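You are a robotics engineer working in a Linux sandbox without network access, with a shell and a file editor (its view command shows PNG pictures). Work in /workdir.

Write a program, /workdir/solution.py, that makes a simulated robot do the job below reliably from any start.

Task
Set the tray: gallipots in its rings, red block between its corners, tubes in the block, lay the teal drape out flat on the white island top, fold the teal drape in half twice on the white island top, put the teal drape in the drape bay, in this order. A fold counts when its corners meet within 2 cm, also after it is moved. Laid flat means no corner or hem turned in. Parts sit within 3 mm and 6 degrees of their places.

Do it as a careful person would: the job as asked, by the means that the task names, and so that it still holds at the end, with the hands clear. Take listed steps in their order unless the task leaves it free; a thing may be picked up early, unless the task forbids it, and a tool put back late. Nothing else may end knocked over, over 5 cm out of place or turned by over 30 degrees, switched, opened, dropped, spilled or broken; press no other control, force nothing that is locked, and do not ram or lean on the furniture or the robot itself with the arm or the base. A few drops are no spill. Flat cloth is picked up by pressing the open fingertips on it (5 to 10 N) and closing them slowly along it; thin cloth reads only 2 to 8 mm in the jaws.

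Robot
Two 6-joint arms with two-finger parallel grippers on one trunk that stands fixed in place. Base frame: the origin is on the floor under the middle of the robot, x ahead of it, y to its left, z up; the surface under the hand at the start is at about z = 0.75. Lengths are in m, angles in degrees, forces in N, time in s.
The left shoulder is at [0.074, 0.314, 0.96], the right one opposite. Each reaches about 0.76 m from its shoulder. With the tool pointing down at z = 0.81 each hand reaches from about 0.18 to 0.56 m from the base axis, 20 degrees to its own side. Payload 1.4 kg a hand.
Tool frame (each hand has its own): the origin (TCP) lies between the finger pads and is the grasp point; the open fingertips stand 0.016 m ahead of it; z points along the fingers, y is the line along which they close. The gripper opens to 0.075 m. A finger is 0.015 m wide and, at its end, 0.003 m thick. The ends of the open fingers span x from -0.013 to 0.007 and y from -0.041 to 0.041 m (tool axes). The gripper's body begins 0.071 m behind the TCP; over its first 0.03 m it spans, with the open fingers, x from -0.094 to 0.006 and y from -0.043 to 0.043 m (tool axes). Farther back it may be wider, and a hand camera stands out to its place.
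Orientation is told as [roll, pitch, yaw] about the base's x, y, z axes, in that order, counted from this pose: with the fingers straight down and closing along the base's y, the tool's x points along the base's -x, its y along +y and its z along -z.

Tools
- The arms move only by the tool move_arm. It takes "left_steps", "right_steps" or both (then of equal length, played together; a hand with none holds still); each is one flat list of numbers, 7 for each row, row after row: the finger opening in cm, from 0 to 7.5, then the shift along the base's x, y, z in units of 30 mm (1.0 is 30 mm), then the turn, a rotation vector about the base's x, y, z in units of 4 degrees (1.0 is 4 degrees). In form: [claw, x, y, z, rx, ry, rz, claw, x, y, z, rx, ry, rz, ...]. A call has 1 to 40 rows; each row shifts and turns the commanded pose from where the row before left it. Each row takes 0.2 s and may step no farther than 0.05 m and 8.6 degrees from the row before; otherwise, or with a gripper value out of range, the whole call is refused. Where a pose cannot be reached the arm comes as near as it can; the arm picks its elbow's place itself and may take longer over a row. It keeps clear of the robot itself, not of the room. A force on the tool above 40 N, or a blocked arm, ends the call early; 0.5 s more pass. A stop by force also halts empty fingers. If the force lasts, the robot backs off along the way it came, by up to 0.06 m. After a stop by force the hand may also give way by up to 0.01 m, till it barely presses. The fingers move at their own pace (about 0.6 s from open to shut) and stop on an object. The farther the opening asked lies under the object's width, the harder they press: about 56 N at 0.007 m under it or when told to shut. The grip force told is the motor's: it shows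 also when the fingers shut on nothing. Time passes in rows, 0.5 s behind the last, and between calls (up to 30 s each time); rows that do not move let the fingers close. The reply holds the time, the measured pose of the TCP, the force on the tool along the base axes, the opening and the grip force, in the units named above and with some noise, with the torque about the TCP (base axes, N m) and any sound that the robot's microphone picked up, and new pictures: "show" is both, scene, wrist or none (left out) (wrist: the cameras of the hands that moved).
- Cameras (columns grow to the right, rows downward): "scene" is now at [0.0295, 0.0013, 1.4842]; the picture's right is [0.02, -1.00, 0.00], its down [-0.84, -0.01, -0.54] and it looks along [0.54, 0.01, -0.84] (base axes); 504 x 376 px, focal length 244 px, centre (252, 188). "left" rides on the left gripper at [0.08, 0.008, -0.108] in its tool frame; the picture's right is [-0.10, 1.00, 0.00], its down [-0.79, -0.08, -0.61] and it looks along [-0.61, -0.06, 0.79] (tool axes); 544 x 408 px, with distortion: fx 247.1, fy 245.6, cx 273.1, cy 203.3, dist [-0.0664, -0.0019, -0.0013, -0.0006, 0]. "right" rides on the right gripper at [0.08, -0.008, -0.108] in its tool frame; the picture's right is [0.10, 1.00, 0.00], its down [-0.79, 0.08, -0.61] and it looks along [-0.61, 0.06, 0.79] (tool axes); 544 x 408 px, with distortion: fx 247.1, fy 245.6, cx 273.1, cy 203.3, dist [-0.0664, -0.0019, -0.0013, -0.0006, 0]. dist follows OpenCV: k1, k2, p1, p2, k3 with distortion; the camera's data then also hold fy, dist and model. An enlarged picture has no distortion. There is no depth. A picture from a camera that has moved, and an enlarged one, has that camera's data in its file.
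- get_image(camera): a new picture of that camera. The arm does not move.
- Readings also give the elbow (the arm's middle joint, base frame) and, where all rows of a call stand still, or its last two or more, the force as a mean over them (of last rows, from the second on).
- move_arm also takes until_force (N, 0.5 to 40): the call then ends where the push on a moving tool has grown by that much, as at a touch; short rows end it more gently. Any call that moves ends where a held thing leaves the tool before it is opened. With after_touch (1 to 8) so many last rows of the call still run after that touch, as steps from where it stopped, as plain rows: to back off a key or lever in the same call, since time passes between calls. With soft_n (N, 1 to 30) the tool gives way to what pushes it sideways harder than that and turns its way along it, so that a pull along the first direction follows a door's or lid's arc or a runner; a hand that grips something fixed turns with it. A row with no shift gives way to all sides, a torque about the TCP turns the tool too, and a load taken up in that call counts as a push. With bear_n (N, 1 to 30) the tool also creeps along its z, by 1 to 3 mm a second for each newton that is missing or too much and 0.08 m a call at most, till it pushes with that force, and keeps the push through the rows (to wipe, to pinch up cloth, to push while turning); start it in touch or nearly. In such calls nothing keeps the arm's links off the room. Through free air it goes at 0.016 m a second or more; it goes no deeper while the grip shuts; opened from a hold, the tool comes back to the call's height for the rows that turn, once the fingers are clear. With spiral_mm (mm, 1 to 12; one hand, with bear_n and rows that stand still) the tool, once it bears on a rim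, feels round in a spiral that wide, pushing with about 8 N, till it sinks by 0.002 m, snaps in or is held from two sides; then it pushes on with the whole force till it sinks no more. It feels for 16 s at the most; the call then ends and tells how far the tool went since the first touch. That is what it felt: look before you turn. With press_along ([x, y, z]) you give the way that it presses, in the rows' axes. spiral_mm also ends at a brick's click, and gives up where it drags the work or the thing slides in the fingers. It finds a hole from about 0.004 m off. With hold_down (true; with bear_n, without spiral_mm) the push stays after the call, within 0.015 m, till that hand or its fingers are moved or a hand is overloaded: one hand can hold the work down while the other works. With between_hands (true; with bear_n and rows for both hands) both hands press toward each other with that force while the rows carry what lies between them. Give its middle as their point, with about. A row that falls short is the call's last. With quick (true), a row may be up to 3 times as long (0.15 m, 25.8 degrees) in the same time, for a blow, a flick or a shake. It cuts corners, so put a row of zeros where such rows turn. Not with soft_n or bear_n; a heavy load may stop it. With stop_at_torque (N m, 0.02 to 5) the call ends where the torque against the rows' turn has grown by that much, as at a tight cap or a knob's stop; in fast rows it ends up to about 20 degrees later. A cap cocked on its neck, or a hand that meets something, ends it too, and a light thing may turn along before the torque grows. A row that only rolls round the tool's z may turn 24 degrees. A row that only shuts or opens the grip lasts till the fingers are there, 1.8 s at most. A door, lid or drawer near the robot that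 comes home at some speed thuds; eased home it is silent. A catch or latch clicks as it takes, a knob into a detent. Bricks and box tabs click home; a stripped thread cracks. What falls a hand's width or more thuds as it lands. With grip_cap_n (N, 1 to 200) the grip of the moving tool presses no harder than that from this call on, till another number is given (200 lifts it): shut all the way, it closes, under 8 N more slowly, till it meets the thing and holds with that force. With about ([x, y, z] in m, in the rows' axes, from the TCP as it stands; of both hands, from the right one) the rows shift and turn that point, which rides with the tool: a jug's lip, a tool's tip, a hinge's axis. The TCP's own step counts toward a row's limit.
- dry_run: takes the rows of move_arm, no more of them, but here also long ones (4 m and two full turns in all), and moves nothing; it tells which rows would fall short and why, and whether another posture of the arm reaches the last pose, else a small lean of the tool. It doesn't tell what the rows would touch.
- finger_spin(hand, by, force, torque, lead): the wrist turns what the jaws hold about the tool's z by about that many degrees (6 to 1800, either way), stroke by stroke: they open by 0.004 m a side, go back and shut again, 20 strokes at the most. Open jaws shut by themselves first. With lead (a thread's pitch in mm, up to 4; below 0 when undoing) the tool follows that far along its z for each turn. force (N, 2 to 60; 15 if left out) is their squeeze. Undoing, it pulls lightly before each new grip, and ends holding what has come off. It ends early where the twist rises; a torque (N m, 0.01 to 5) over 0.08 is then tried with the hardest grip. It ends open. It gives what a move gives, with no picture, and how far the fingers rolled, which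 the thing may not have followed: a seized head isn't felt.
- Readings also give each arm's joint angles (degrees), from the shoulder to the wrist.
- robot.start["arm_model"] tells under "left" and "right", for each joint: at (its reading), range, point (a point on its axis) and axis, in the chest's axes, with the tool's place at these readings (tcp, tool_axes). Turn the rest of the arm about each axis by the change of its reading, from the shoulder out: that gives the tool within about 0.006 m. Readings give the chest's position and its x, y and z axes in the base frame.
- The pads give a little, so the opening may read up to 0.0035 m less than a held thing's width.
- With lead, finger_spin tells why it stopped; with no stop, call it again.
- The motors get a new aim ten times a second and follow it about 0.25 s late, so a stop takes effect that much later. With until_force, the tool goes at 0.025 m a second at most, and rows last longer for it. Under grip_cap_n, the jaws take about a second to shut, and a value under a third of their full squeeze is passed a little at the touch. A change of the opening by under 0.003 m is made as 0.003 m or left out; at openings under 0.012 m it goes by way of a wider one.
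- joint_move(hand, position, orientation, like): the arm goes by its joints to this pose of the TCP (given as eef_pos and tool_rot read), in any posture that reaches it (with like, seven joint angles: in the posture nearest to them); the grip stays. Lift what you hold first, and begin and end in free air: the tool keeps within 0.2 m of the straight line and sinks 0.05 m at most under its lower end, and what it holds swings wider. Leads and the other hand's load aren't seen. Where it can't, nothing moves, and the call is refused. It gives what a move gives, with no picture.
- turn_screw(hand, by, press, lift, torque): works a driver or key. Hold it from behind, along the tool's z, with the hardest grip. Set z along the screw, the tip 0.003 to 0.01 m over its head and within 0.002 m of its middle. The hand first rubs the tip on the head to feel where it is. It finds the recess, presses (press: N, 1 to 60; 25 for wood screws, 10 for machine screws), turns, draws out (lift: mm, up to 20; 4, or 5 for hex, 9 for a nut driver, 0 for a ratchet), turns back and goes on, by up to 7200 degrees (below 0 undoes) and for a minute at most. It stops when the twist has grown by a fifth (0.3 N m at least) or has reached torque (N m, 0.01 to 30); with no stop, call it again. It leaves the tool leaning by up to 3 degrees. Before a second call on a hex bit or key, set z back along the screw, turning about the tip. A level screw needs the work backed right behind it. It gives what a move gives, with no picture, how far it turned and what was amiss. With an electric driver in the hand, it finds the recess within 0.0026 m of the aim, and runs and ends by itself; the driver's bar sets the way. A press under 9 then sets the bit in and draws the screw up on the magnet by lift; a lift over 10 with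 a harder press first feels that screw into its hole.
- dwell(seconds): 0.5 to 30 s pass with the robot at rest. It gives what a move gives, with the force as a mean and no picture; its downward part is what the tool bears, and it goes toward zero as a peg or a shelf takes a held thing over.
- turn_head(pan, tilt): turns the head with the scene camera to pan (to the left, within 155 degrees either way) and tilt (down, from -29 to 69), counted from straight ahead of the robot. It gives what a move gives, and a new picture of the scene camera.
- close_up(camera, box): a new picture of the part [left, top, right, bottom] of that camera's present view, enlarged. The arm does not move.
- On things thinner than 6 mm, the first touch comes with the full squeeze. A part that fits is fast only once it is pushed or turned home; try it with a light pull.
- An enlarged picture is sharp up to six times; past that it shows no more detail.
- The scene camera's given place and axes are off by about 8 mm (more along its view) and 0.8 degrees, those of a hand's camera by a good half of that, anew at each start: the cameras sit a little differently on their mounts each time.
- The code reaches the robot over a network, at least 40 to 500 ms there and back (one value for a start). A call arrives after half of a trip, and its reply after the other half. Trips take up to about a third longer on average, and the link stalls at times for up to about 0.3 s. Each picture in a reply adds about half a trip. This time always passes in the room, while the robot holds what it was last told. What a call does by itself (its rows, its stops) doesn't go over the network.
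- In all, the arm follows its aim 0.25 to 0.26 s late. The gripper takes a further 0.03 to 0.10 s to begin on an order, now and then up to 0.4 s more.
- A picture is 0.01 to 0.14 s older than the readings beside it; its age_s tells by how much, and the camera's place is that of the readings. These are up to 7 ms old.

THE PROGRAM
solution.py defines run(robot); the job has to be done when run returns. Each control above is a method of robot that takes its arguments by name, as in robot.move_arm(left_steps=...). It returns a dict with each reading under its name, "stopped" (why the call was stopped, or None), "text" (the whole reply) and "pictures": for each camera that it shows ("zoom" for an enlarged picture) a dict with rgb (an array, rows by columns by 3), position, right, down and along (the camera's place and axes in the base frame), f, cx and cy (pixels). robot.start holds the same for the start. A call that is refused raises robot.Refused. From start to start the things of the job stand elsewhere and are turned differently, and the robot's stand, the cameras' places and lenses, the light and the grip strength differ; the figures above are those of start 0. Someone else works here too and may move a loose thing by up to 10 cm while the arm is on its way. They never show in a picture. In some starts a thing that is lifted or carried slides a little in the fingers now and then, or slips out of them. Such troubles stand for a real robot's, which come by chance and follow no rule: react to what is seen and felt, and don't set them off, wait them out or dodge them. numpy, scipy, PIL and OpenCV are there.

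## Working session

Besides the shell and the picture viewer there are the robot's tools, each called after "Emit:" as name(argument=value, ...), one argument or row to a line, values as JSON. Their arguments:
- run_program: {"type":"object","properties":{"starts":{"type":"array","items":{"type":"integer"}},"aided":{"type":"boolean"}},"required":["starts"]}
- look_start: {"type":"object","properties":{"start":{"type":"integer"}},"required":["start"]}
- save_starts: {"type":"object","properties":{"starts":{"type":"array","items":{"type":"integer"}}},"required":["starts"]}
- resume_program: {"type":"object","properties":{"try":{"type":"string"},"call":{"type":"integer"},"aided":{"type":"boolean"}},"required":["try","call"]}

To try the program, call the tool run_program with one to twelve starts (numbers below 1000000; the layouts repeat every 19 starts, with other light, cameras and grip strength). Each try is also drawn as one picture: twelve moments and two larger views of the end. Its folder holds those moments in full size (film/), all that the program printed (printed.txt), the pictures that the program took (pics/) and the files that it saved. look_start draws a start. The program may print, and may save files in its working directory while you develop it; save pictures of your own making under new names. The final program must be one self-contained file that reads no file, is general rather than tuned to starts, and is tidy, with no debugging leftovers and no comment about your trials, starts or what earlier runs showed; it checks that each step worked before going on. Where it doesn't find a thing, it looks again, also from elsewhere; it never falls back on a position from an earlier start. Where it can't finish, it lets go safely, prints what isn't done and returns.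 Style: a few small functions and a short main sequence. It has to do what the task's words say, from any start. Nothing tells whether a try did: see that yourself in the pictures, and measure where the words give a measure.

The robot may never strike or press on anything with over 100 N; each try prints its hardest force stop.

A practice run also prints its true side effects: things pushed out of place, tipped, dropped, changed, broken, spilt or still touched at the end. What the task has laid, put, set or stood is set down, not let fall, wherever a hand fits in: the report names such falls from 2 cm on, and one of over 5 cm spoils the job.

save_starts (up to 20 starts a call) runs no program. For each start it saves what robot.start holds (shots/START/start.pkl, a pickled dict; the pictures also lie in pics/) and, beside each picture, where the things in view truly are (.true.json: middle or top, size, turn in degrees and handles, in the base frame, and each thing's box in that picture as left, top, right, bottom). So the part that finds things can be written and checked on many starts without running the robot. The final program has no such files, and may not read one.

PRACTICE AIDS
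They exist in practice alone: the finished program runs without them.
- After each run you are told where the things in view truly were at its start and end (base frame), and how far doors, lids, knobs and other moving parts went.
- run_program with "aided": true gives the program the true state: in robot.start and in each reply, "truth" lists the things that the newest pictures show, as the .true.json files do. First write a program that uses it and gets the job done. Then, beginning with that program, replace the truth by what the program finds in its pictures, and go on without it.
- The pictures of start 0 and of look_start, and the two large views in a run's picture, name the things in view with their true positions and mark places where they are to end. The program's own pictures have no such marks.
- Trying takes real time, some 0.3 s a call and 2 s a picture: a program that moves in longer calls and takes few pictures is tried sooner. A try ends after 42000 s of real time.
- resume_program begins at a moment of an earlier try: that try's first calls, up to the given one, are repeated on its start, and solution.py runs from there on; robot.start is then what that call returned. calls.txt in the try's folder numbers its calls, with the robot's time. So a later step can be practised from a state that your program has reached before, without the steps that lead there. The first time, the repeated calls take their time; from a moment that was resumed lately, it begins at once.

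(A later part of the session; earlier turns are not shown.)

View /workdir/tmp/m.png

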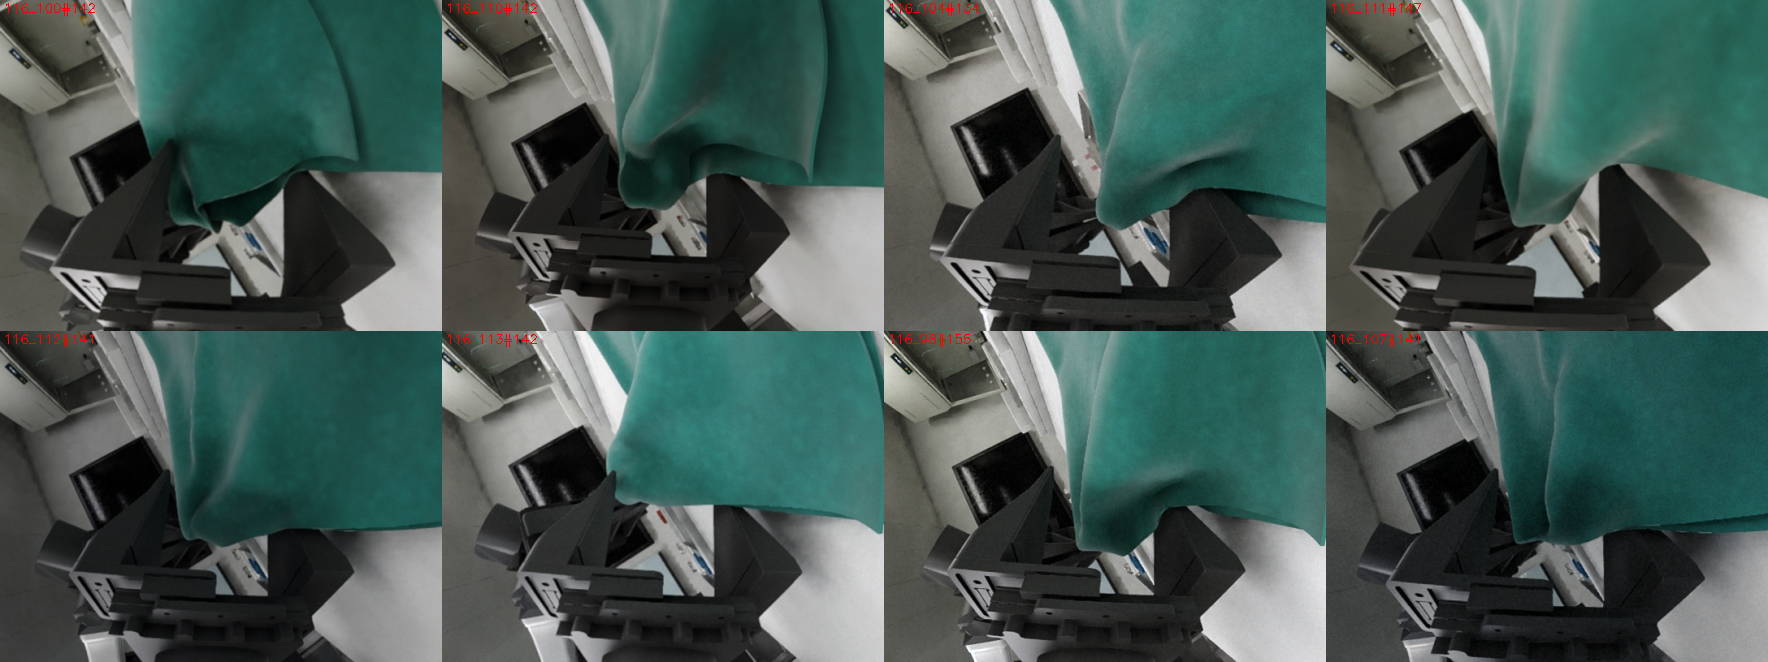

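```bash
cd /workdir && cat dev/p5_drape.py
```

```text
# ---------------------------------------------------------------- holding the drape by a hem

FINGER_END = 0.016
EMPTY = 0.0008                 # shut jaws that read less hold no cloth
TWO_LAYERS = (0.00205, 0.0036)  # what they read on two flat layers
BITE, BESIDE = 0.0365, 0.008   # a hem is taken with one finger so far inside it and one so far beside it
LEANS, ROLLS = np.arange(-36, 73, 6), np.arange(-42, 91, 6)
LOW_TILTS = [(lean, roll) for lean in range(0, 43, 6) for roll in (54, 48, 42)]


class Hold:
    """A hand's place on a hem, so far along it from a corner; `inward` points across the hem into the cloth."""

    def __init__(self, arm, corner, along, reach, inward, yaw=-90, lean=0):
        self.arm, self.corner, self.along, self.reach, self.inward = arm, corner, along, reach, inward
        self.yaw, self.lean, self.roll = yaw, lean, 0

    @property
    def tip(self):
        return placed(self.arm.pose, [0, 0, FINGER_END])

    def pose(self, tip, lean, roll):
        """The tool's pose, leaning along the hem and rolled inwards about it, with the fingertips there."""
        upright = hand_pose(tip, heading(self.inward) + self.yaw, lean)
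        axes = turn(np.cross(self.inward, UP) * np.radians(roll)) @ upright[:3, :3]
        return frame(tip - axes @ [0, 0, FINGER_END], axes)

    def place(self, corner):
        """Where the fingertips belong when the corner lies there."""
        return level(corner + (self.along + self.inward) * self.reach, TOP)

    def sight(self, view, doubt):
        """Finds the corner, and the hand's place on the hem, in a picture; tells whether both show."""
        points = teal_outline(view)
        corner = sight_corner(points, self.corner, self.along, self.inward, doubt) if self.reach else self.corner
        hem = None if corner is None else sight_hem(points, corner + self.along * self.reach, self.inward)
        if hem is not None:
            self.corner, self.hem = corner, level(hem, TOP)
        return hem is not None

    def ease(self, tips, roll, other, rolls=ROLLS, force=0):
        """The lean and roll nearest to the wanted ones that reach these places at ease beside the other arm."""
        best = (np.inf, None)
        for cost, *tilt in sorted((1.5 * abs(a - self.lean) + abs(b - roll), a, b) for a in LEANS for b in rolls):
            if cost >= best[0]:
                break
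            for tip in tips:
                cost += self.arm.strain(self.pose(tip, *tilt), other, force) / len(tips) if cost < best[0] else 0
            best = min(best, (cost, tilt), key=lambda option: option[0])
        if best[1] is None:
            raise Failed(f"the drape is out of the {self.arm.side} arm's reach")
        return best[1]


def look_at_hem(rig, hold, tilt):
    """Brings the hand over its place on the hem, and returns a picture that shows the corner."""
    arm = hold.arm
    for back, doubt in ((0.07, 0.04), (0.15, 0.12), (0.07, 0.04), (0.11, 0.04), (0.15, 0.04)):
        tip = level(hold.corner + hold.along * hold.reach + hold.inward * 0.01, TOP)
        away = unit(UP * 0.4 - hold.pose(tip, *hold.ease([tip], tilt, NO_BALLS))[:3, 2])
        over = tip + away * back
        rig.travel({arm: hold.pose(over, *hold.ease([tip + UP * 0.01, over], tilt, rig.hull_beside(arm)))})
        view = rig.look(arm)
        if hold.sight(view, doubt) and doubt < 0.05:
            return view
    raise Slipped("the drape's hem was not where it had been seen")


def scoop(rig, hold):
    """Presses one fingertip on the cloth, and sweeps the hem up against it with the other."""
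    arm, force = hold.arm, 10
    for bite in BITE + np.array([0, 0.003, 0.006, 0.009]):
        arm.opening = opening = bite + BESIDE
        widths = np.r_[np.arange(opening, 0.0115, -0.005), 0]
        tilts = np.degrees(0.0006 / np.maximum(widths, 0.02))
        view, aim = look_at_hem(rig, hold, tilts[0]), bite + 0.0015
        for excess in np.arange(0.002, 0.009, 0.001):
            tip = hold.hem + hold.inward * (aim - opening / 2)
            lean, _ = hold.ease([tip, tip + hold.inward * opening / 2], tilts[0], rig.hull_beside(arm), tilts[:1], force)
            lower = rig.press(arm, hold.pose(tip, lean, tilts[0]), force)
            view.refresh()
            hold.sight(view, 0.04)
            off = (hold.tip - hold.hem) @ hold.inward + opening / 2 - bite
            log('NOTE press', arm.side, round(lower, 4), 'lean', lean, 'off', round(off, 4), 'J3', round(np.degrees(arm.angles[2])))
            if abs(lower) < 0.004 and -0.0015 < off < excess:
                break
            aim -= np.clip(off / 2, -0.002, 0.002) * (abs(lower) < 0.004)
        inner = level(hold.tip + hold.inward * opening / 2, TOP)
        poses = [hold.pose(inner - hold.inward * max(width, 0.003) / 2, lean, tilt) for width, tilt in zip(widths, tilts)]
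        if rig.play({arm: arm.aims(poses[1:], -force * UP)}, {arm: widths[1:]}):
            rig.grip([arm], 0)
        poses = [shifted(pose, UP * 0.012) for pose in poses]
        rig.move({arm: poses[-1:]}, speed=0.05, learn=False)
        hold.taken = (inner - hold.hem) @ hold.inward
        log('NOTE scoop', arm.side, arm.width, 'taken', round(hold.taken, 4), 'reach', round((inner - hold.corner) @ hold.along, 4))
        if arm.width > EMPTY:
            hold.reach, hold.start, hold.lean = (inner - hold.corner) @ hold.along, inner, lean
            return
        rig.play({arm: arm.aims(poses[::-1], np.zeros(3))}, {arm: widths[::-1]})
        rig.move({arm: [shifted(poses[0], UP * 0.04)]})
    raise Failed("the drape's hem could not be picked up")


def gather(rig, hold, slant):
    """Sets a fingertip on the table on either side of a corner, and shuts them on all its layers."""
    arm, force = hold.arm, 9
    for hold.reach in hold.reach + np.array([0, 0.003, 0.006]):
        arm.opening, hold.lean = min(OPEN, 3 * hold.reach + 0.028), 6
        view, hold.lean = look_at_hem(rig, hold, 0), slant
        for _ in range(4):
            lean, _ = hold.ease([hold.place(hold.corner)], 0, rig.hull_beside(arm), [0], force)
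            lower = rig.press(arm, hold.pose(hold.place(hold.corner), lean, 0), force)
            view.refresh()
            hold.sight(view, 0.04)
            if max(abs(lower), apart(hold.tip, hold.place(hold.corner))) < 0.004:
                break
        pose, hold.start = hold.pose(level(hold.tip, TOP), lean, 0), level(hold.tip, TOP)
        widths = np.r_[np.arange(arm.opening - 0.008, 0.0115, -0.008), 0]
        if rig.play({arm: arm.aims([pose] * len(widths), -force * UP)}, {arm: widths}):
            rig.grip([arm], 0)
        log('NOTE key gather', arm.side[0], arm.width, 'lean', lean, ((hold.tip - hold.corner) @ np.c_[hold.inward, hold.along] * 1000).round())
        taken = (hold.tip - hold.corner) @ (hold.inward + hold.along) / 2
        rig.move({arm: [shifted(pose, UP * 0.012)]}, speed=0.05, learn=False)
        if arm.width > EMPTY:
            hold.reach, hold.taken, hold.lean = taken, taken, lean
            return
        rig.grip([arm], OPEN)
        rig.move({arm: [shifted(pose, UP * 0.05)]})
    raise Failed("the drape's corner could not be picked up")


def lower_finger(hold, tilt, along, inward, up, opening=OPEN):
    """The pose of the rolled hand that has its lower fingertip so far along, inwards and up from the corner."""
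    across = hold.inward * np.cos(np.radians(tilt[1])) + UP * np.sin(np.radians(tilt[1]))
    tip = level(hold.corner, TOP + up) + hold.along * along + hold.inward * inward
    return hold.pose(tip + across * (opening / 2 + 0.003), *tilt)


def easiest_tilt(rig, hold, steps):
    """The least strain with which the lower finger takes these steps, and the lean and roll for it."""
    other = rig.hull_beside(hold.arm) - [0, 0, 0, 0.008]
    return min((max(hold.arm.strain(lower_finger(hold, tilt, *step), other) for step in steps)
                + 0.1 * abs(tilt[0] - 24) - tilt[1], tilt) for tilt in LOW_TILTS)


def face_corner(rig, hold, last_step):
    """Sets the lower finger on the top in front of the corner, and finds the corner from there."""
    arm, points, beside = hold.arm, survey_drape(rig), (0.01, -0.028)
    arm.opening, hold.corner = OPEN, points[(points @ (hold.along + hold.inward)).argmin()]
    _, tilt = easiest_tilt(rig, hold, [(*beside, 0), last_step])
    log('PEEK', _N[0]); log('NOTE trace', arm.side[0], tilt, mm(hold.corner[:2]))
    rig.travel({arm: lower_finger(hold, tilt, *beside, 0.05)})
    rig.feel_top(arm, lower_finger(hold, tilt, *beside, 0), 4)
    seen = sight_corner(teal_outline(rig.look(arm)), hold.corner, hold.along, hold.inward, 0.05)
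    hold.corner = hold.corner if seen is None else seen


def slip_under(rig, hold, holder, depth, space):
    """Slips the lower finger under the hem beside the hand that holds it up; tells whether cloth covers it now."""
    arm, (far, aside) = hold.arm, (holder.tip - hold.corner) @ np.c_[hold.along, hold.inward]
    ways = []
    for along in far - space - np.array([0, 0.006, 0.015, 0.025, 0.035]):
        hem = (aside - holder.taken) * along / far
        steps = [(along, hem - 0.028, 0.015), (along, hem - 0.01, 0.008), (along, hem + depth - 0.003, 0.008)]
        strain, tilt = easiest_tilt(rig, hold, steps)
        ways.append((strain - 1500 * along, tilt, steps))
    _, tilt, steps = min(ways)
    hold.lean, hold.roll = tilt
    log('NOTE trace in', mm([far, aside, far - steps[0][0]]), tilt)
    poses = [lower_finger(hold, tilt, *step) for step in steps]
    if rig.move({arm: [shifted(arm.pose, UP * 0.015), *poses[:2]]}, 0.08) or rig.move({arm: poses[2:]}, 0.04, learn=False):
        return False
    view = rig.look(arm)
    log('PEEKE', _N[0])
    finger = [[(0, np.copysign(y, -arm.pose[2, 1]), 0.008) for y in np.linspace(0.035, 0.045, 11)]]
    return view.sample(teal_mask(view).astype(np.float32), placed(arm.pose, finger)).min() > 0.5


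def raised(hold, height):
    """Where a hand holds its corner up so that the hem runs taut to the other corner."""
    return hold.start + (hold.inward + hold.along / 3) * height ** 2 / 0.2 + UP * height


def run_to_corner(rig, hold, steps):
    """Runs the lower finger along under the hem, and shuts the jaws on the corner; tells whether they hold two layers."""
    arm, (_, tilt) = hold.arm, easiest_tilt(rig, hold, [steps[0], steps[-1]])
    halfway = lower_finger(hold, np.mean([tilt, (hold.lean, hold.roll)], 0), 0.06, steps[0][1] + 0.006, 0.001)
    poses, (hold.lean, hold.roll) = [lower_finger(hold, tilt, *step) for step in steps], tilt
    if rig.move({arm: [halfway, poses[0]]}, speed=0.05, push=-1.5 * UP):
        return False
    log(TRUTH and log('PEEKC', rig.look(arm).n) or None)
    if rig.play({arm: arm.aims(poses, np.zeros(3))}, {arm: [step[3] for step in steps]}):
        rig.grip([arm], 0)
    log('NOTE key traced', arm.side[0], arm.width); peek(rig, arm); pairs(rig, 't')
    return TWO_LAYERS[0] < arm.width < TWO_LAYERS[1]


def take_corner(rig, hold, holder, lift, space):
    """Takes a corner by its faces, while the other hand holds the hem up so high and so far from where the finger enters."""
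    for height, depth in ((lift, 0.028), (lift + 0.008, 0.032)):
        steps = [(0.02, depth, 0.007 * (1 - width / OPEN), width) for width in (*np.arange(OPEN, 0.012, -0.01), 0)]
        carry(rig, {holder: [raised(holder, height)]}, speed=0.08)
        face_corner(rig, hold, steps[-1])
        if slip_under(rig, hold, holder, depth, space) and run_to_corner(rig, hold, steps):
            hold.reach, hold.taken, hold.start = 0.023, 0.014, level(hold.tip, TOP)
            return
        log('NOTE key missed')
        hold.arm.opening = max(hold.arm.opening, 0.02)
        carry(rig, {hold: hold.tip + np.array([[0, 0.005], [0.045, 0.01], [0.045, 0.07]]) @ [-hold.inward, UP]}, speed=0.06)
        rest(rig, [hold.arm])
    raise Slipped("the drape's corner could not be taken between the fingers")


def carry(rig, ways, tilts=None, speed=0.12, push=(0, 0, 0)):
    """Takes the fingertips of each hold through its points, all in step; tilts holds yaw, lean and roll for each."""
    last, paths = {hold: hold.tip for hold in ways}, {hold.arm: [] for hold in ways}
    hulls = {arm: arm.hull(arm.angles + arm.offsets) for arm in rig.arms}
    for index, ends in enumerate(zip(*ways.values())):
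        count = int(max(np.linalg.norm(end - last[hold]) for hold, end in zip(ways, ends)) / (0.6 * speed)) + 1
        for hold, tilt in zip(ways, np.broadcast_to(tilts[index], (2, 3)) if tilts else []):
            hold.yaw, hold.lean, hold.roll = tilt
        for tips in np.linspace(list(last.values()), ends, count + 1)[1:]:
            for hold, tip in zip(ways, tips):
                arm, other = hold.arm, hulls[rig.other(hold.arm)]
                pose = hold.pose(tip, *hold.ease([tip], hold.roll, other))
                paths[arm].append(pose)
                hulls[arm] = arm.hull(arm.solve(pose)[0] + arm.offsets)
        last = dict(zip(ways, ends))
    if rig.move(paths, speed=speed, push=push) or any(hold.arm.opening == 0 and hold.arm.width < EMPTY for hold in ways):
        raise Slipped("the drape slipped out of the fingers")


def settle_tips(rig, ends):
    rig.settle({hold.arm: shifted(hold.arm.pose, end - hold.tip) for hold, end in ends.items()}, 0.0015, 2)


def let_go(rig, ends, opening=0.06, stroke=()):
    """Opens the fingers at these places just over the top, so that the hem unrolls, and withdraws by way of a stroke."""
    settle_tips(rig, ends)
    log(note_release(rig, ends))
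    arms = [hold.arm for hold in ends]
    rig.grip(arms, opening, round(opening / 0.02))
    way = np.array([*stroke, (0.03, 0.09)] if stroke else [(0, 0.06), (0, 0.11)])
    carry(rig, {hold: level(hold.tip, TOP) + way @ [hold.inward, UP] for hold in ends}, speed=0.06 if stroke else 0.12)
    rest(rig, arms)


def rest(rig, arms):
    for arm in arms[::-1]:
        rig.travel({arm: rest_pose(arm)})


# ---------------------------------------------------------------- sliding the drape under the fingertips

def touch_cloth(rig, arm, point, force, opening=0.012, yaw=None, lean=0, roll=0):
    """Presses the fingertips on the cloth, rolled away from the shoulder by so much, and returns the hand's place."""
    tip, bearing = level(point, CLOTH), arm.bearing(point)
    hold = Hold(arm, tip, toward(bearing + 90), 0, toward(bearing), 0 if yaw is None else yaw - bearing, lean)
    pose = hold.pose(tip, *hold.ease([tip, tip + UP * 0.04], roll, rig.hull_beside(arm), [roll], force))
    arm.opening = opening
    rig.travel({arm: shifted(pose, UP * 0.04)})
    rig.feel_top(arm, pose, force)
    return hold


def lift_fingers(rig, holds):
    carry(rig, {hold: hold.tip + np.outer([0.012, 0.045], UP) for hold in holds}, speed=0.08)


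def slide_cloth(rig, arm, point, shift):
    """Presses the fingertips on the cloth and slides it along."""
    hold = touch_cloth(rig, arm, point, 5)
    end, way = hold.tip + shift, unit(shift)
< truncated lines 277-297 >
...          return left, right
    raise Failed("the drape's hem lies too near the robot")


def spread(rig, tray):
    """Lifts the drape by its near hem till it hangs free, swings it out and lays it down towards the robot."""
    left, right = within_reach(rig)
    across = unit(left - right)
    inward = np.cross(across, UP)
    holds = [Hold(rig.left, left, -across, 0.015, inward), Hold(rig.right, right, across, 0.015, inward)]
    for hold in holds:
        scoop(rig, hold)
    high = DRAPE[0] - holds[0].taken + V('clear', 0.045)
    carry(rig, {hold: [hold.start + inward * 0.1 + UP * 0.17, hold.start + inward * 0.12 + UP * high] for hold in holds},
          [(-90, 0, 20), (-90, 0, 60)])
    rim = placed(tray, TRAY_RIM).min(0)
    corner = level([max(0.262, rim[0] - 0.017), rim[1] - 0.037], TOP)
    span, run = DRAPE[1] + 0.006 - holds[0].reach - holds[1].reach, 0.625 - corner[0]
    for hold in holds:
        hold.inward, hold.lean = toward(0), 0
    ends = {hold: corner + [hold.taken, -holds[0].reach - aside, 0] for hold, aside in zip(holds, (0, span))}
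    carry(rig, {hold: [end + [run - 0.135, 0, high]] for hold, end in ends.items()}, [(-90, 0, 75)])
    rig.call("dwell", seconds=1.5)
    log(hang(rig))
    path = np.array([[run, 0, high], [run, 0, high - V('drop', 0.026)], [run, 0, high - 0.07], [run - 0.025, 0, run - 0.025],
                     [0.2, 0, 0.225], [0.04, 0, 0.07]])
    carry(rig, {hold: end + path for hold, end in ends.items()}, [(-90, 0, roll) for roll in (75, 75, 75, 70, 45, 36)], speed=0.23)
    ends = {hold: end + [0.006, 0, 0.028] for hold, end in ends.items()}
    carry(rig, {hold: [end] for hold, end in ends.items()}, speed=0.08)
    let_go(rig, ends)


def draw_out(rig, other, end, beside, length):
    """Draws the corner at the end of a side outwards if a ridge keeps that side short of its length."""
    way, short = unit(end - other), length - np.linalg.norm(end - other)
    if short > 0.012:
        log('NOTE key draw', mm(short))
        slide_cloth(rig, rig.right, end - way * 0.06 + unit(beside - end) * 0.045, way * min(short - 0.004, 0.05))
        rest(rig, [rig.right])


def lay_flat(rig, tray):
    for _ in range(4):
        spread(rig, tray)
        for order in (1, -1, None):
            points = survey_drape(rig)
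            log('PEEK', _N[0]); corners()
            if has_size(points, DRAPE, 0.015):
                log('NOTE key blunt', np.array(blunt_corners(points)).astype(int))
                if not any(blunt_corners(points)):
                    return
                break
            if order:
                log('NOTE key smooth', order)
                for side in ([0, 3, 2], [1, 2, 3]):
                    draw_out(rig, *four_corners(points)[::order][side], DRAPE[0])
    raise Failed("the drape would not lie flat")


def far_corner(view, hold, guess, doubts):
    """The corner that lies across the cloth from this hold, as near to the guess as it shows; or None."""
    points = teal_outline(view)
    sightings = [sight_corner(points, guess, hold.along, -hold.inward, doubt) for doubt in doubts]
    return next((corner for corner in sightings if corner is not None), None)


def near_holds(rig, reach, yaw=-90):
    left, right, far_right, far_left = four_corners(survey_drape(rig))
    way = unit(far_left + far_right - left - right)
    across = np.cross(way, UP)
    return [Hold(*place, reach, way, yaw) for place in zip(rig.arms, (left, right), (across, -across))]


class Fold:
    """Two held corners on their way to the free ones; the fingers let go so far aside and short of these as leads tell."""

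    def __init__(self, rig, holds, length, leads):
        self.rig, self.holds, self.leads, self.way = rig, holds, leads, holds[0].inward
        self.length, self.taken = length, np.mean([hold.taken for hold in holds])
        self.half = length / 2 - 0.018 - self.taken
        self.free, self.views = {}, {}

    def draw_up(self, far, tilts):
        """Lifts the held corners till the free ones are drawn to this distance from the robot."""
        near = np.mean([hold.corner[0] for hold in self.holds])
        ahead, high = 0.25 - near - self.taken, self.length + 0.325 - self.taken - far
        rise = np.array([[0, 0.06], [ahead, self.half], [ahead, high], [ahead + 0.03, self.half]]) @ [self.way, UP]
        carry(self.rig, {hold: hold.start + hold.along * 0.003 + rise for hold in self.holds}, tilts)
        self.free = {hold: hold.corner + self.way * (far - near) for hold in self.holds}

    def sight(self, hold, view, doubts=(0.06, 0.1)):
        """Looks for the corner on which this hold is to land; one that has not been seen yet is taken to move with it."""
        corner = far_corner(view, hold, self.free[hold], doubts)
        log(note_free(hold, corner, self.free))
        if corner is not None:
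            self.views[hold], shift = view, corner - self.free[hold]
            for other in set(self.holds) - set(self.views) | {hold}:
                self.free[other] = self.free[other] + shift

    def ends(self, height):
        return {hold: level(self.free[hold], TOP + height) + hold.along * (hold.reach + aside) - self.way * (hold.taken + short)
                for hold, (aside, short) in zip(self.holds, self.leads)}

    def close_in(self, stages, tilts=None):
        """Takes the hands through places so far short of their ends and so high."""
        carry(self.rig, {hold: end + np.array(stages) @ [-self.way, UP] for hold, end in self.ends(0).items()}, tilts, 0.09)

    def lay_over(self, *stages):
        for stage in (None, *stages):
            if stage:
                self.close_in([self.half * np.array(stage)])
            for hold in self.holds[::-1]:
                self.sight(hold, self.rig.look(hold.arm))

    def feel(self):
        """Touches the lower half with each hand, and sights the corners again from the height that this tells."""
        for hold in self.holds:
            pose = hold.arm.pose
            self.rig.feel_top(hold.arm, shifted(pose, UP * (TOP + 0.006 - hold.tip[2])), 4)
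            self.rig.move({hold.arm: [pose]}, speed=0.05, learn=False)
            if hold in self.views:
                self.views[hold].refresh()
                self.sight(hold, self.views[hold])
            self.sight(hold, self.rig.look(hold.arm), [0.016])
            log('PEEKF', _N[0])

    def home_in(self, height):
        """Takes both hands on by what the right one sees of the loose corners, and returns where they end."""
        right = self.holds[1]
        self.close_in([(0.004, height)])
        for _ in range(3):
            self.sight(right, self.rig.look(right.arm), [0.016])
            shift = self.ends(height)[right] - right.tip
            ends = {hold: level(hold.tip + shift, TOP + height) for hold in self.holds}
            log('NOTE key home', mm(shift))
            if np.linalg.norm(shift[:2]) < 0.003:
                break
            settle_tips(self.rig, ends)
        return ends


def check_size(rig, sides, fault):
    if not has_size(survey_drape(rig), sides, V('play', 0.025)):
        raise Failed(fault)


def flip_hem(rig, spot, way, clear):
    """Pins the cloth with one fingertip, and opens the other one along it to push a turned hem over."""
    arm, force, widths = rig.left if spot[1] > -0.08 else rig.right, 7, np.linspace(0.015, OPEN, 13)
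    hold, tilts = Hold(arm, spot, np.cross(way, UP), 0, way), np.degrees(clear / widths)
    lean, _ = hold.ease([spot, spot + way * 0.06], tilts[-1], rig.hull_beside(arm), tilts[-1:], force)
    poses = [hold.pose(level(spot, CLOTH) + way * width / 2, lean, tilt) for width, tilt in zip(widths, tilts)]
    arm.opening = widths[0]
    rig.travel({arm: shifted(poses[0], UP * 0.04)})
    rig.feel_top(arm, poses[0], force)
    rig.play({arm: arm.aims(poses[1:], -force * UP)}, {arm: widths[1:]})
    log(TRUTH and log('PEEKL', rig.look(arm).n) or None)
    carry(rig, {hold: level(hold.tip, CLOTH) + np.array([[0, 0.007], [0.02, 0.009], [0.02, 0.05]]) @ [way, UP]}, speed=0.05)
    rest(rig, [arm])


def unroll_hem(rig):
    """Turns the hem of the folded drape's upper half out, wherever it has stayed turned back."""
    for share, clear in ((30, 0.0015), (85, 0.0008), (50, 0.0003), (15, 0), (70, -0.0005), (30, -0.001), (None, None)):
        view, points = picture_drape(rig)
        corners = four_corners(points)
        lip, way = turned_hem(view, corners), unit([-1, -1, 1, 1] @ corners)
        if not len(lip):
            return
        log('NOTE key lip', len(lip)); log('PEEK', _N[0]); pairs(None, 'key')
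        if share:
            asides, backs = ((lip - corners[3]) @ np.c_[np.cross(way, UP), -way]).T
            aside = np.percentile(asides, share, method="nearest")
            back = np.percentile(backs[np.abs(asides - aside) < 0.02], 85) + 0.028
            flip_hem(rig, corners[3] + np.cross(way, UP) * np.clip(aside, 0.025, DRAPE[1] - 0.025) - way * back, way, clear)
    raise Failed("the drape's hem stays turned back")


def fold_once(rig, tray):
    holds = near_holds(rig, 0.015)
    for hold in holds[::-1]:
        scoop(rig, hold)
    fold = Fold(rig, holds, DRAPE[0], V('leads1', [(0.003, 0.013), (0.004, 0.0)]))
    fold.draw_up(max(0.46, tray[0, 3] + 0.145), [(-90, 0, 0)] * 4)
    fold.lay_over((0.5, 0.7), (0.27, 0.5))
    fold.close_in([(0.02, 0.047), (0, 0.027)], [[(-90, 30, roll), (-90, 0, roll)] for roll in (-18, -30)])
    let_go(rig, fold.ends(0.027))
    unroll_hem(rig)
    check_size(rig, DRAPE / [2, 1], "the corners of the first fold do not meet")


def left_bound(tray):
    """How far to the left the folded drape may swing, well clear of the tray and within both hands' reach."""
    return placed(tray, TRAY_RIM)[:, 1].min() / 3 - 0.035


def turn_strip(rig, tray):
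    """Turns the folded drape to the right by a quarter, sliding it under the fingertips of both hands."""
    corners = four_corners(survey_drape(rig))
    turned = heading(max([[1, -1, -1, 1], [-1, -1, 1, 1]] @ corners, key=np.linalg.norm)) - 90
    knots = np.add(V('knots', [[0.42, -0.235, -30], [0.445, -0.215, -60], [0.455, -0.165, -94]]), [0, left_bound(tray), 0])
    knots = np.vstack([[*corners.mean(0)[:2], turned], knots[[*(knots[:2, 2] < turned), True]]])
    path = np.vstack([knots[0], *(np.linspace(a, b, 4)[1:] for a, b in zip(knots, knots[1:]))])
    lefts, rights = np.swapaxes([placed(upright(level(place, CLOTH), place[2]), V('spots', [[-0.075, 0.075, 0], [0.01, -0.128, 0]]))
                                 for place in path], 0, 1)
    left = touch_cloth(rig, rig.left, lefts[0], 4, 0.004, V('left_yaw', -18), roll=V('left_roll', 24))
    right = touch_cloth(rig, rig.right, rights[0], 4, 0.004, V('turn_yaw', 75), lean=12)
    tilts = [[(left.yaw + angle * V('follow', 1.25), 0, V('left_roll', 24)), (right.yaw + angle, 12, 0)] for angle in path[1:, 2] - path[0, 2]]
    carry(rig, {left: lefts[1:], right: rights[1:]}, tilts, V('turn_speed', 0.08), -4 * UP)
    lift_fingers(rig, [left, right])
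    rest(rig, rig.arms)


def make_room(rig, tray):
    """Slides the turned strip away, so that both hands fit in at its near end."""
    corners = four_corners(survey_drape(rig))
    shift = [min(0.43, tray[0, 3] + 0.11) - corners[:2, 0].min(), left_bound(tray) - 0.085 - corners[0, 1], 0]
    slide_cloth(rig, rig.right, corners.mean(0) - [0, 0.016, 0], shift)
    rest(rig, [rig.right])
    draw_out(rig, *four_corners(survey_drape(rig))[:3], STRIP[1])
    check_size(rig, STRIP, "the first fold came apart as the drape was turned")


def take_end(rig):
    """Takes both corners at the near end of the strip by their faces: each hand holds the end up for the other."""
    holds = left, right = near_holds(rig, 0.012, -45)
    corners, right.yaw = [hold.corner for hold in holds], 90
    gather(rig, left, V('slant', 30))
    carry(rig, {left: [raised(left, height) for height in (0.02, 0.035, 0.048)]}, [(-55, 42, 0), (-72, 48, 0), (-90, 54, -12)], 0.1)
    take_corner(rig, right, left, V('lift', 0.055), 0.04)
    carry(rig, {left: [raised(left, 0.035), raised(left, 0.012) - left.inward * 0.012],
                right: [raised(right, 0.025), raised(right, 0.04)]},
          [[(-70, 36, 0), (90, 36, 30)], [(-45, 30, 0), (90, 54, 0)]], 0.08)
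    let_go(rig, {left: left.tip}, 0.05)
    log(pairs(rig, 'g'))
    left.yaw = -90
    take_corner(rig, left, right, 0.044, 0.048)
    for hold, corner in zip(holds, corners):
        hold.corner, hold.start = corner, hold.place(corner)
    return holds


def fold_again(rig, tray):
    make_room(rig, tray)
    tilts = [[(-90, 24, roll), (90, 24, roll)] for roll in (24, 0, 0, 0, -24, -36)]
    fold = Fold(rig, take_end(rig), DRAPE[1], V('leads2', [(0.014, 0.031), (-0.005, 0.02)]))
    fold.draw_up(0.46, tilts[:4])
    log(None); BOX[0] = fold.free[fold.holds[1]] + [[0.07, 0.25, 0], [-0.19, -0.08, 0]]
    fold.lay_over((0.54, 0.7), (0.33, 0.5))
    fold.close_in([(0.022, 0.035), (0.012, 0.018)], tilts[4:])
    fold.feel()
    let_go(rig, fold.home_in(0.018), 0.04, [(0.02, 0.022), (0.035, 0.037)])
    log('PEEKZ', rig.zoom(BOX.pop()).n); BOX.append(None)
    check_size(rig, DRAPE[::-1] / 2, "the corners of the second fold do not meet")


def press_crease(rig):
    """Presses the open fingertips on the crease, all along it."""
    points = survey_drape(rig)
    left, right = four_corners(points)[:2]
    along, last = unit(right - left), apart(left, right) - OPEN - 0.016
    for start in (0, 0.025, 0.05, last):
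        spot = left + along * (start + OPEN / 2 + 0.008)
        edge = sight_hem(points, spot, np.cross(UP, along))
        spot = (spot if edge is None else edge) + np.cross(UP, along) * 0.008
        lift_fingers(rig, [touch_cloth(rig, rig.right, spot, 8, opening=OPEN, yaw=heading(along) + 90)])
    rest(rig, [rig.right])


def stow(rig, tray):
    """Slides the packet beside the bay, and draws it over the rim by the corner where its creases meet."""
    press_crease(rig)
    corners = four_corners(survey_drape(rig))
    log(pairs(None, 'key p', FOUR))
    slide_cloth(rig, rig.right, corners.mean(0), level(placed(tray, BAY + [-0.01, -0.2, 0]), CLOTH) - corners[0])
    rest(rig, [rig.right])
    hold = near_holds(rig, V('stow_reach', 0.014), -45)[0]
    log(pairs(None, 'key s', FOUR))
    gather(rig, hold, 42)
    log(pairs(rig, 'key h', FOUR))
    path = placed(tray, BAY + [[0.035, -0.19, 0.04], [0.07, -0.125, 0.05], [0.045, -0.02, 0.04], [0.005, 0.062, 0.03],
                               [-0.072, 0.095, 0.014]])
    carry(rig, {hold: path}, [(yaw, 24, 0) for yaw in (-58, -78, -74, -65, -54)], 0.08)
    log(pairs(rig, 'key c', FOUR))
    let_go(rig, {hold: path[-1]})
    points = placed(np.linalg.inv(tray), survey_drape(rig)) - BAY
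    log('NOTE key bay', mm(points.min(0)[:2]), mm(points.max(0)[:2])); pairs(None, 'key b', FOUR)
    if np.abs(points[:, :2]).max() > BAY_HALF + 0.02:
        raise Failed("the drape does not lie within its bay")
```

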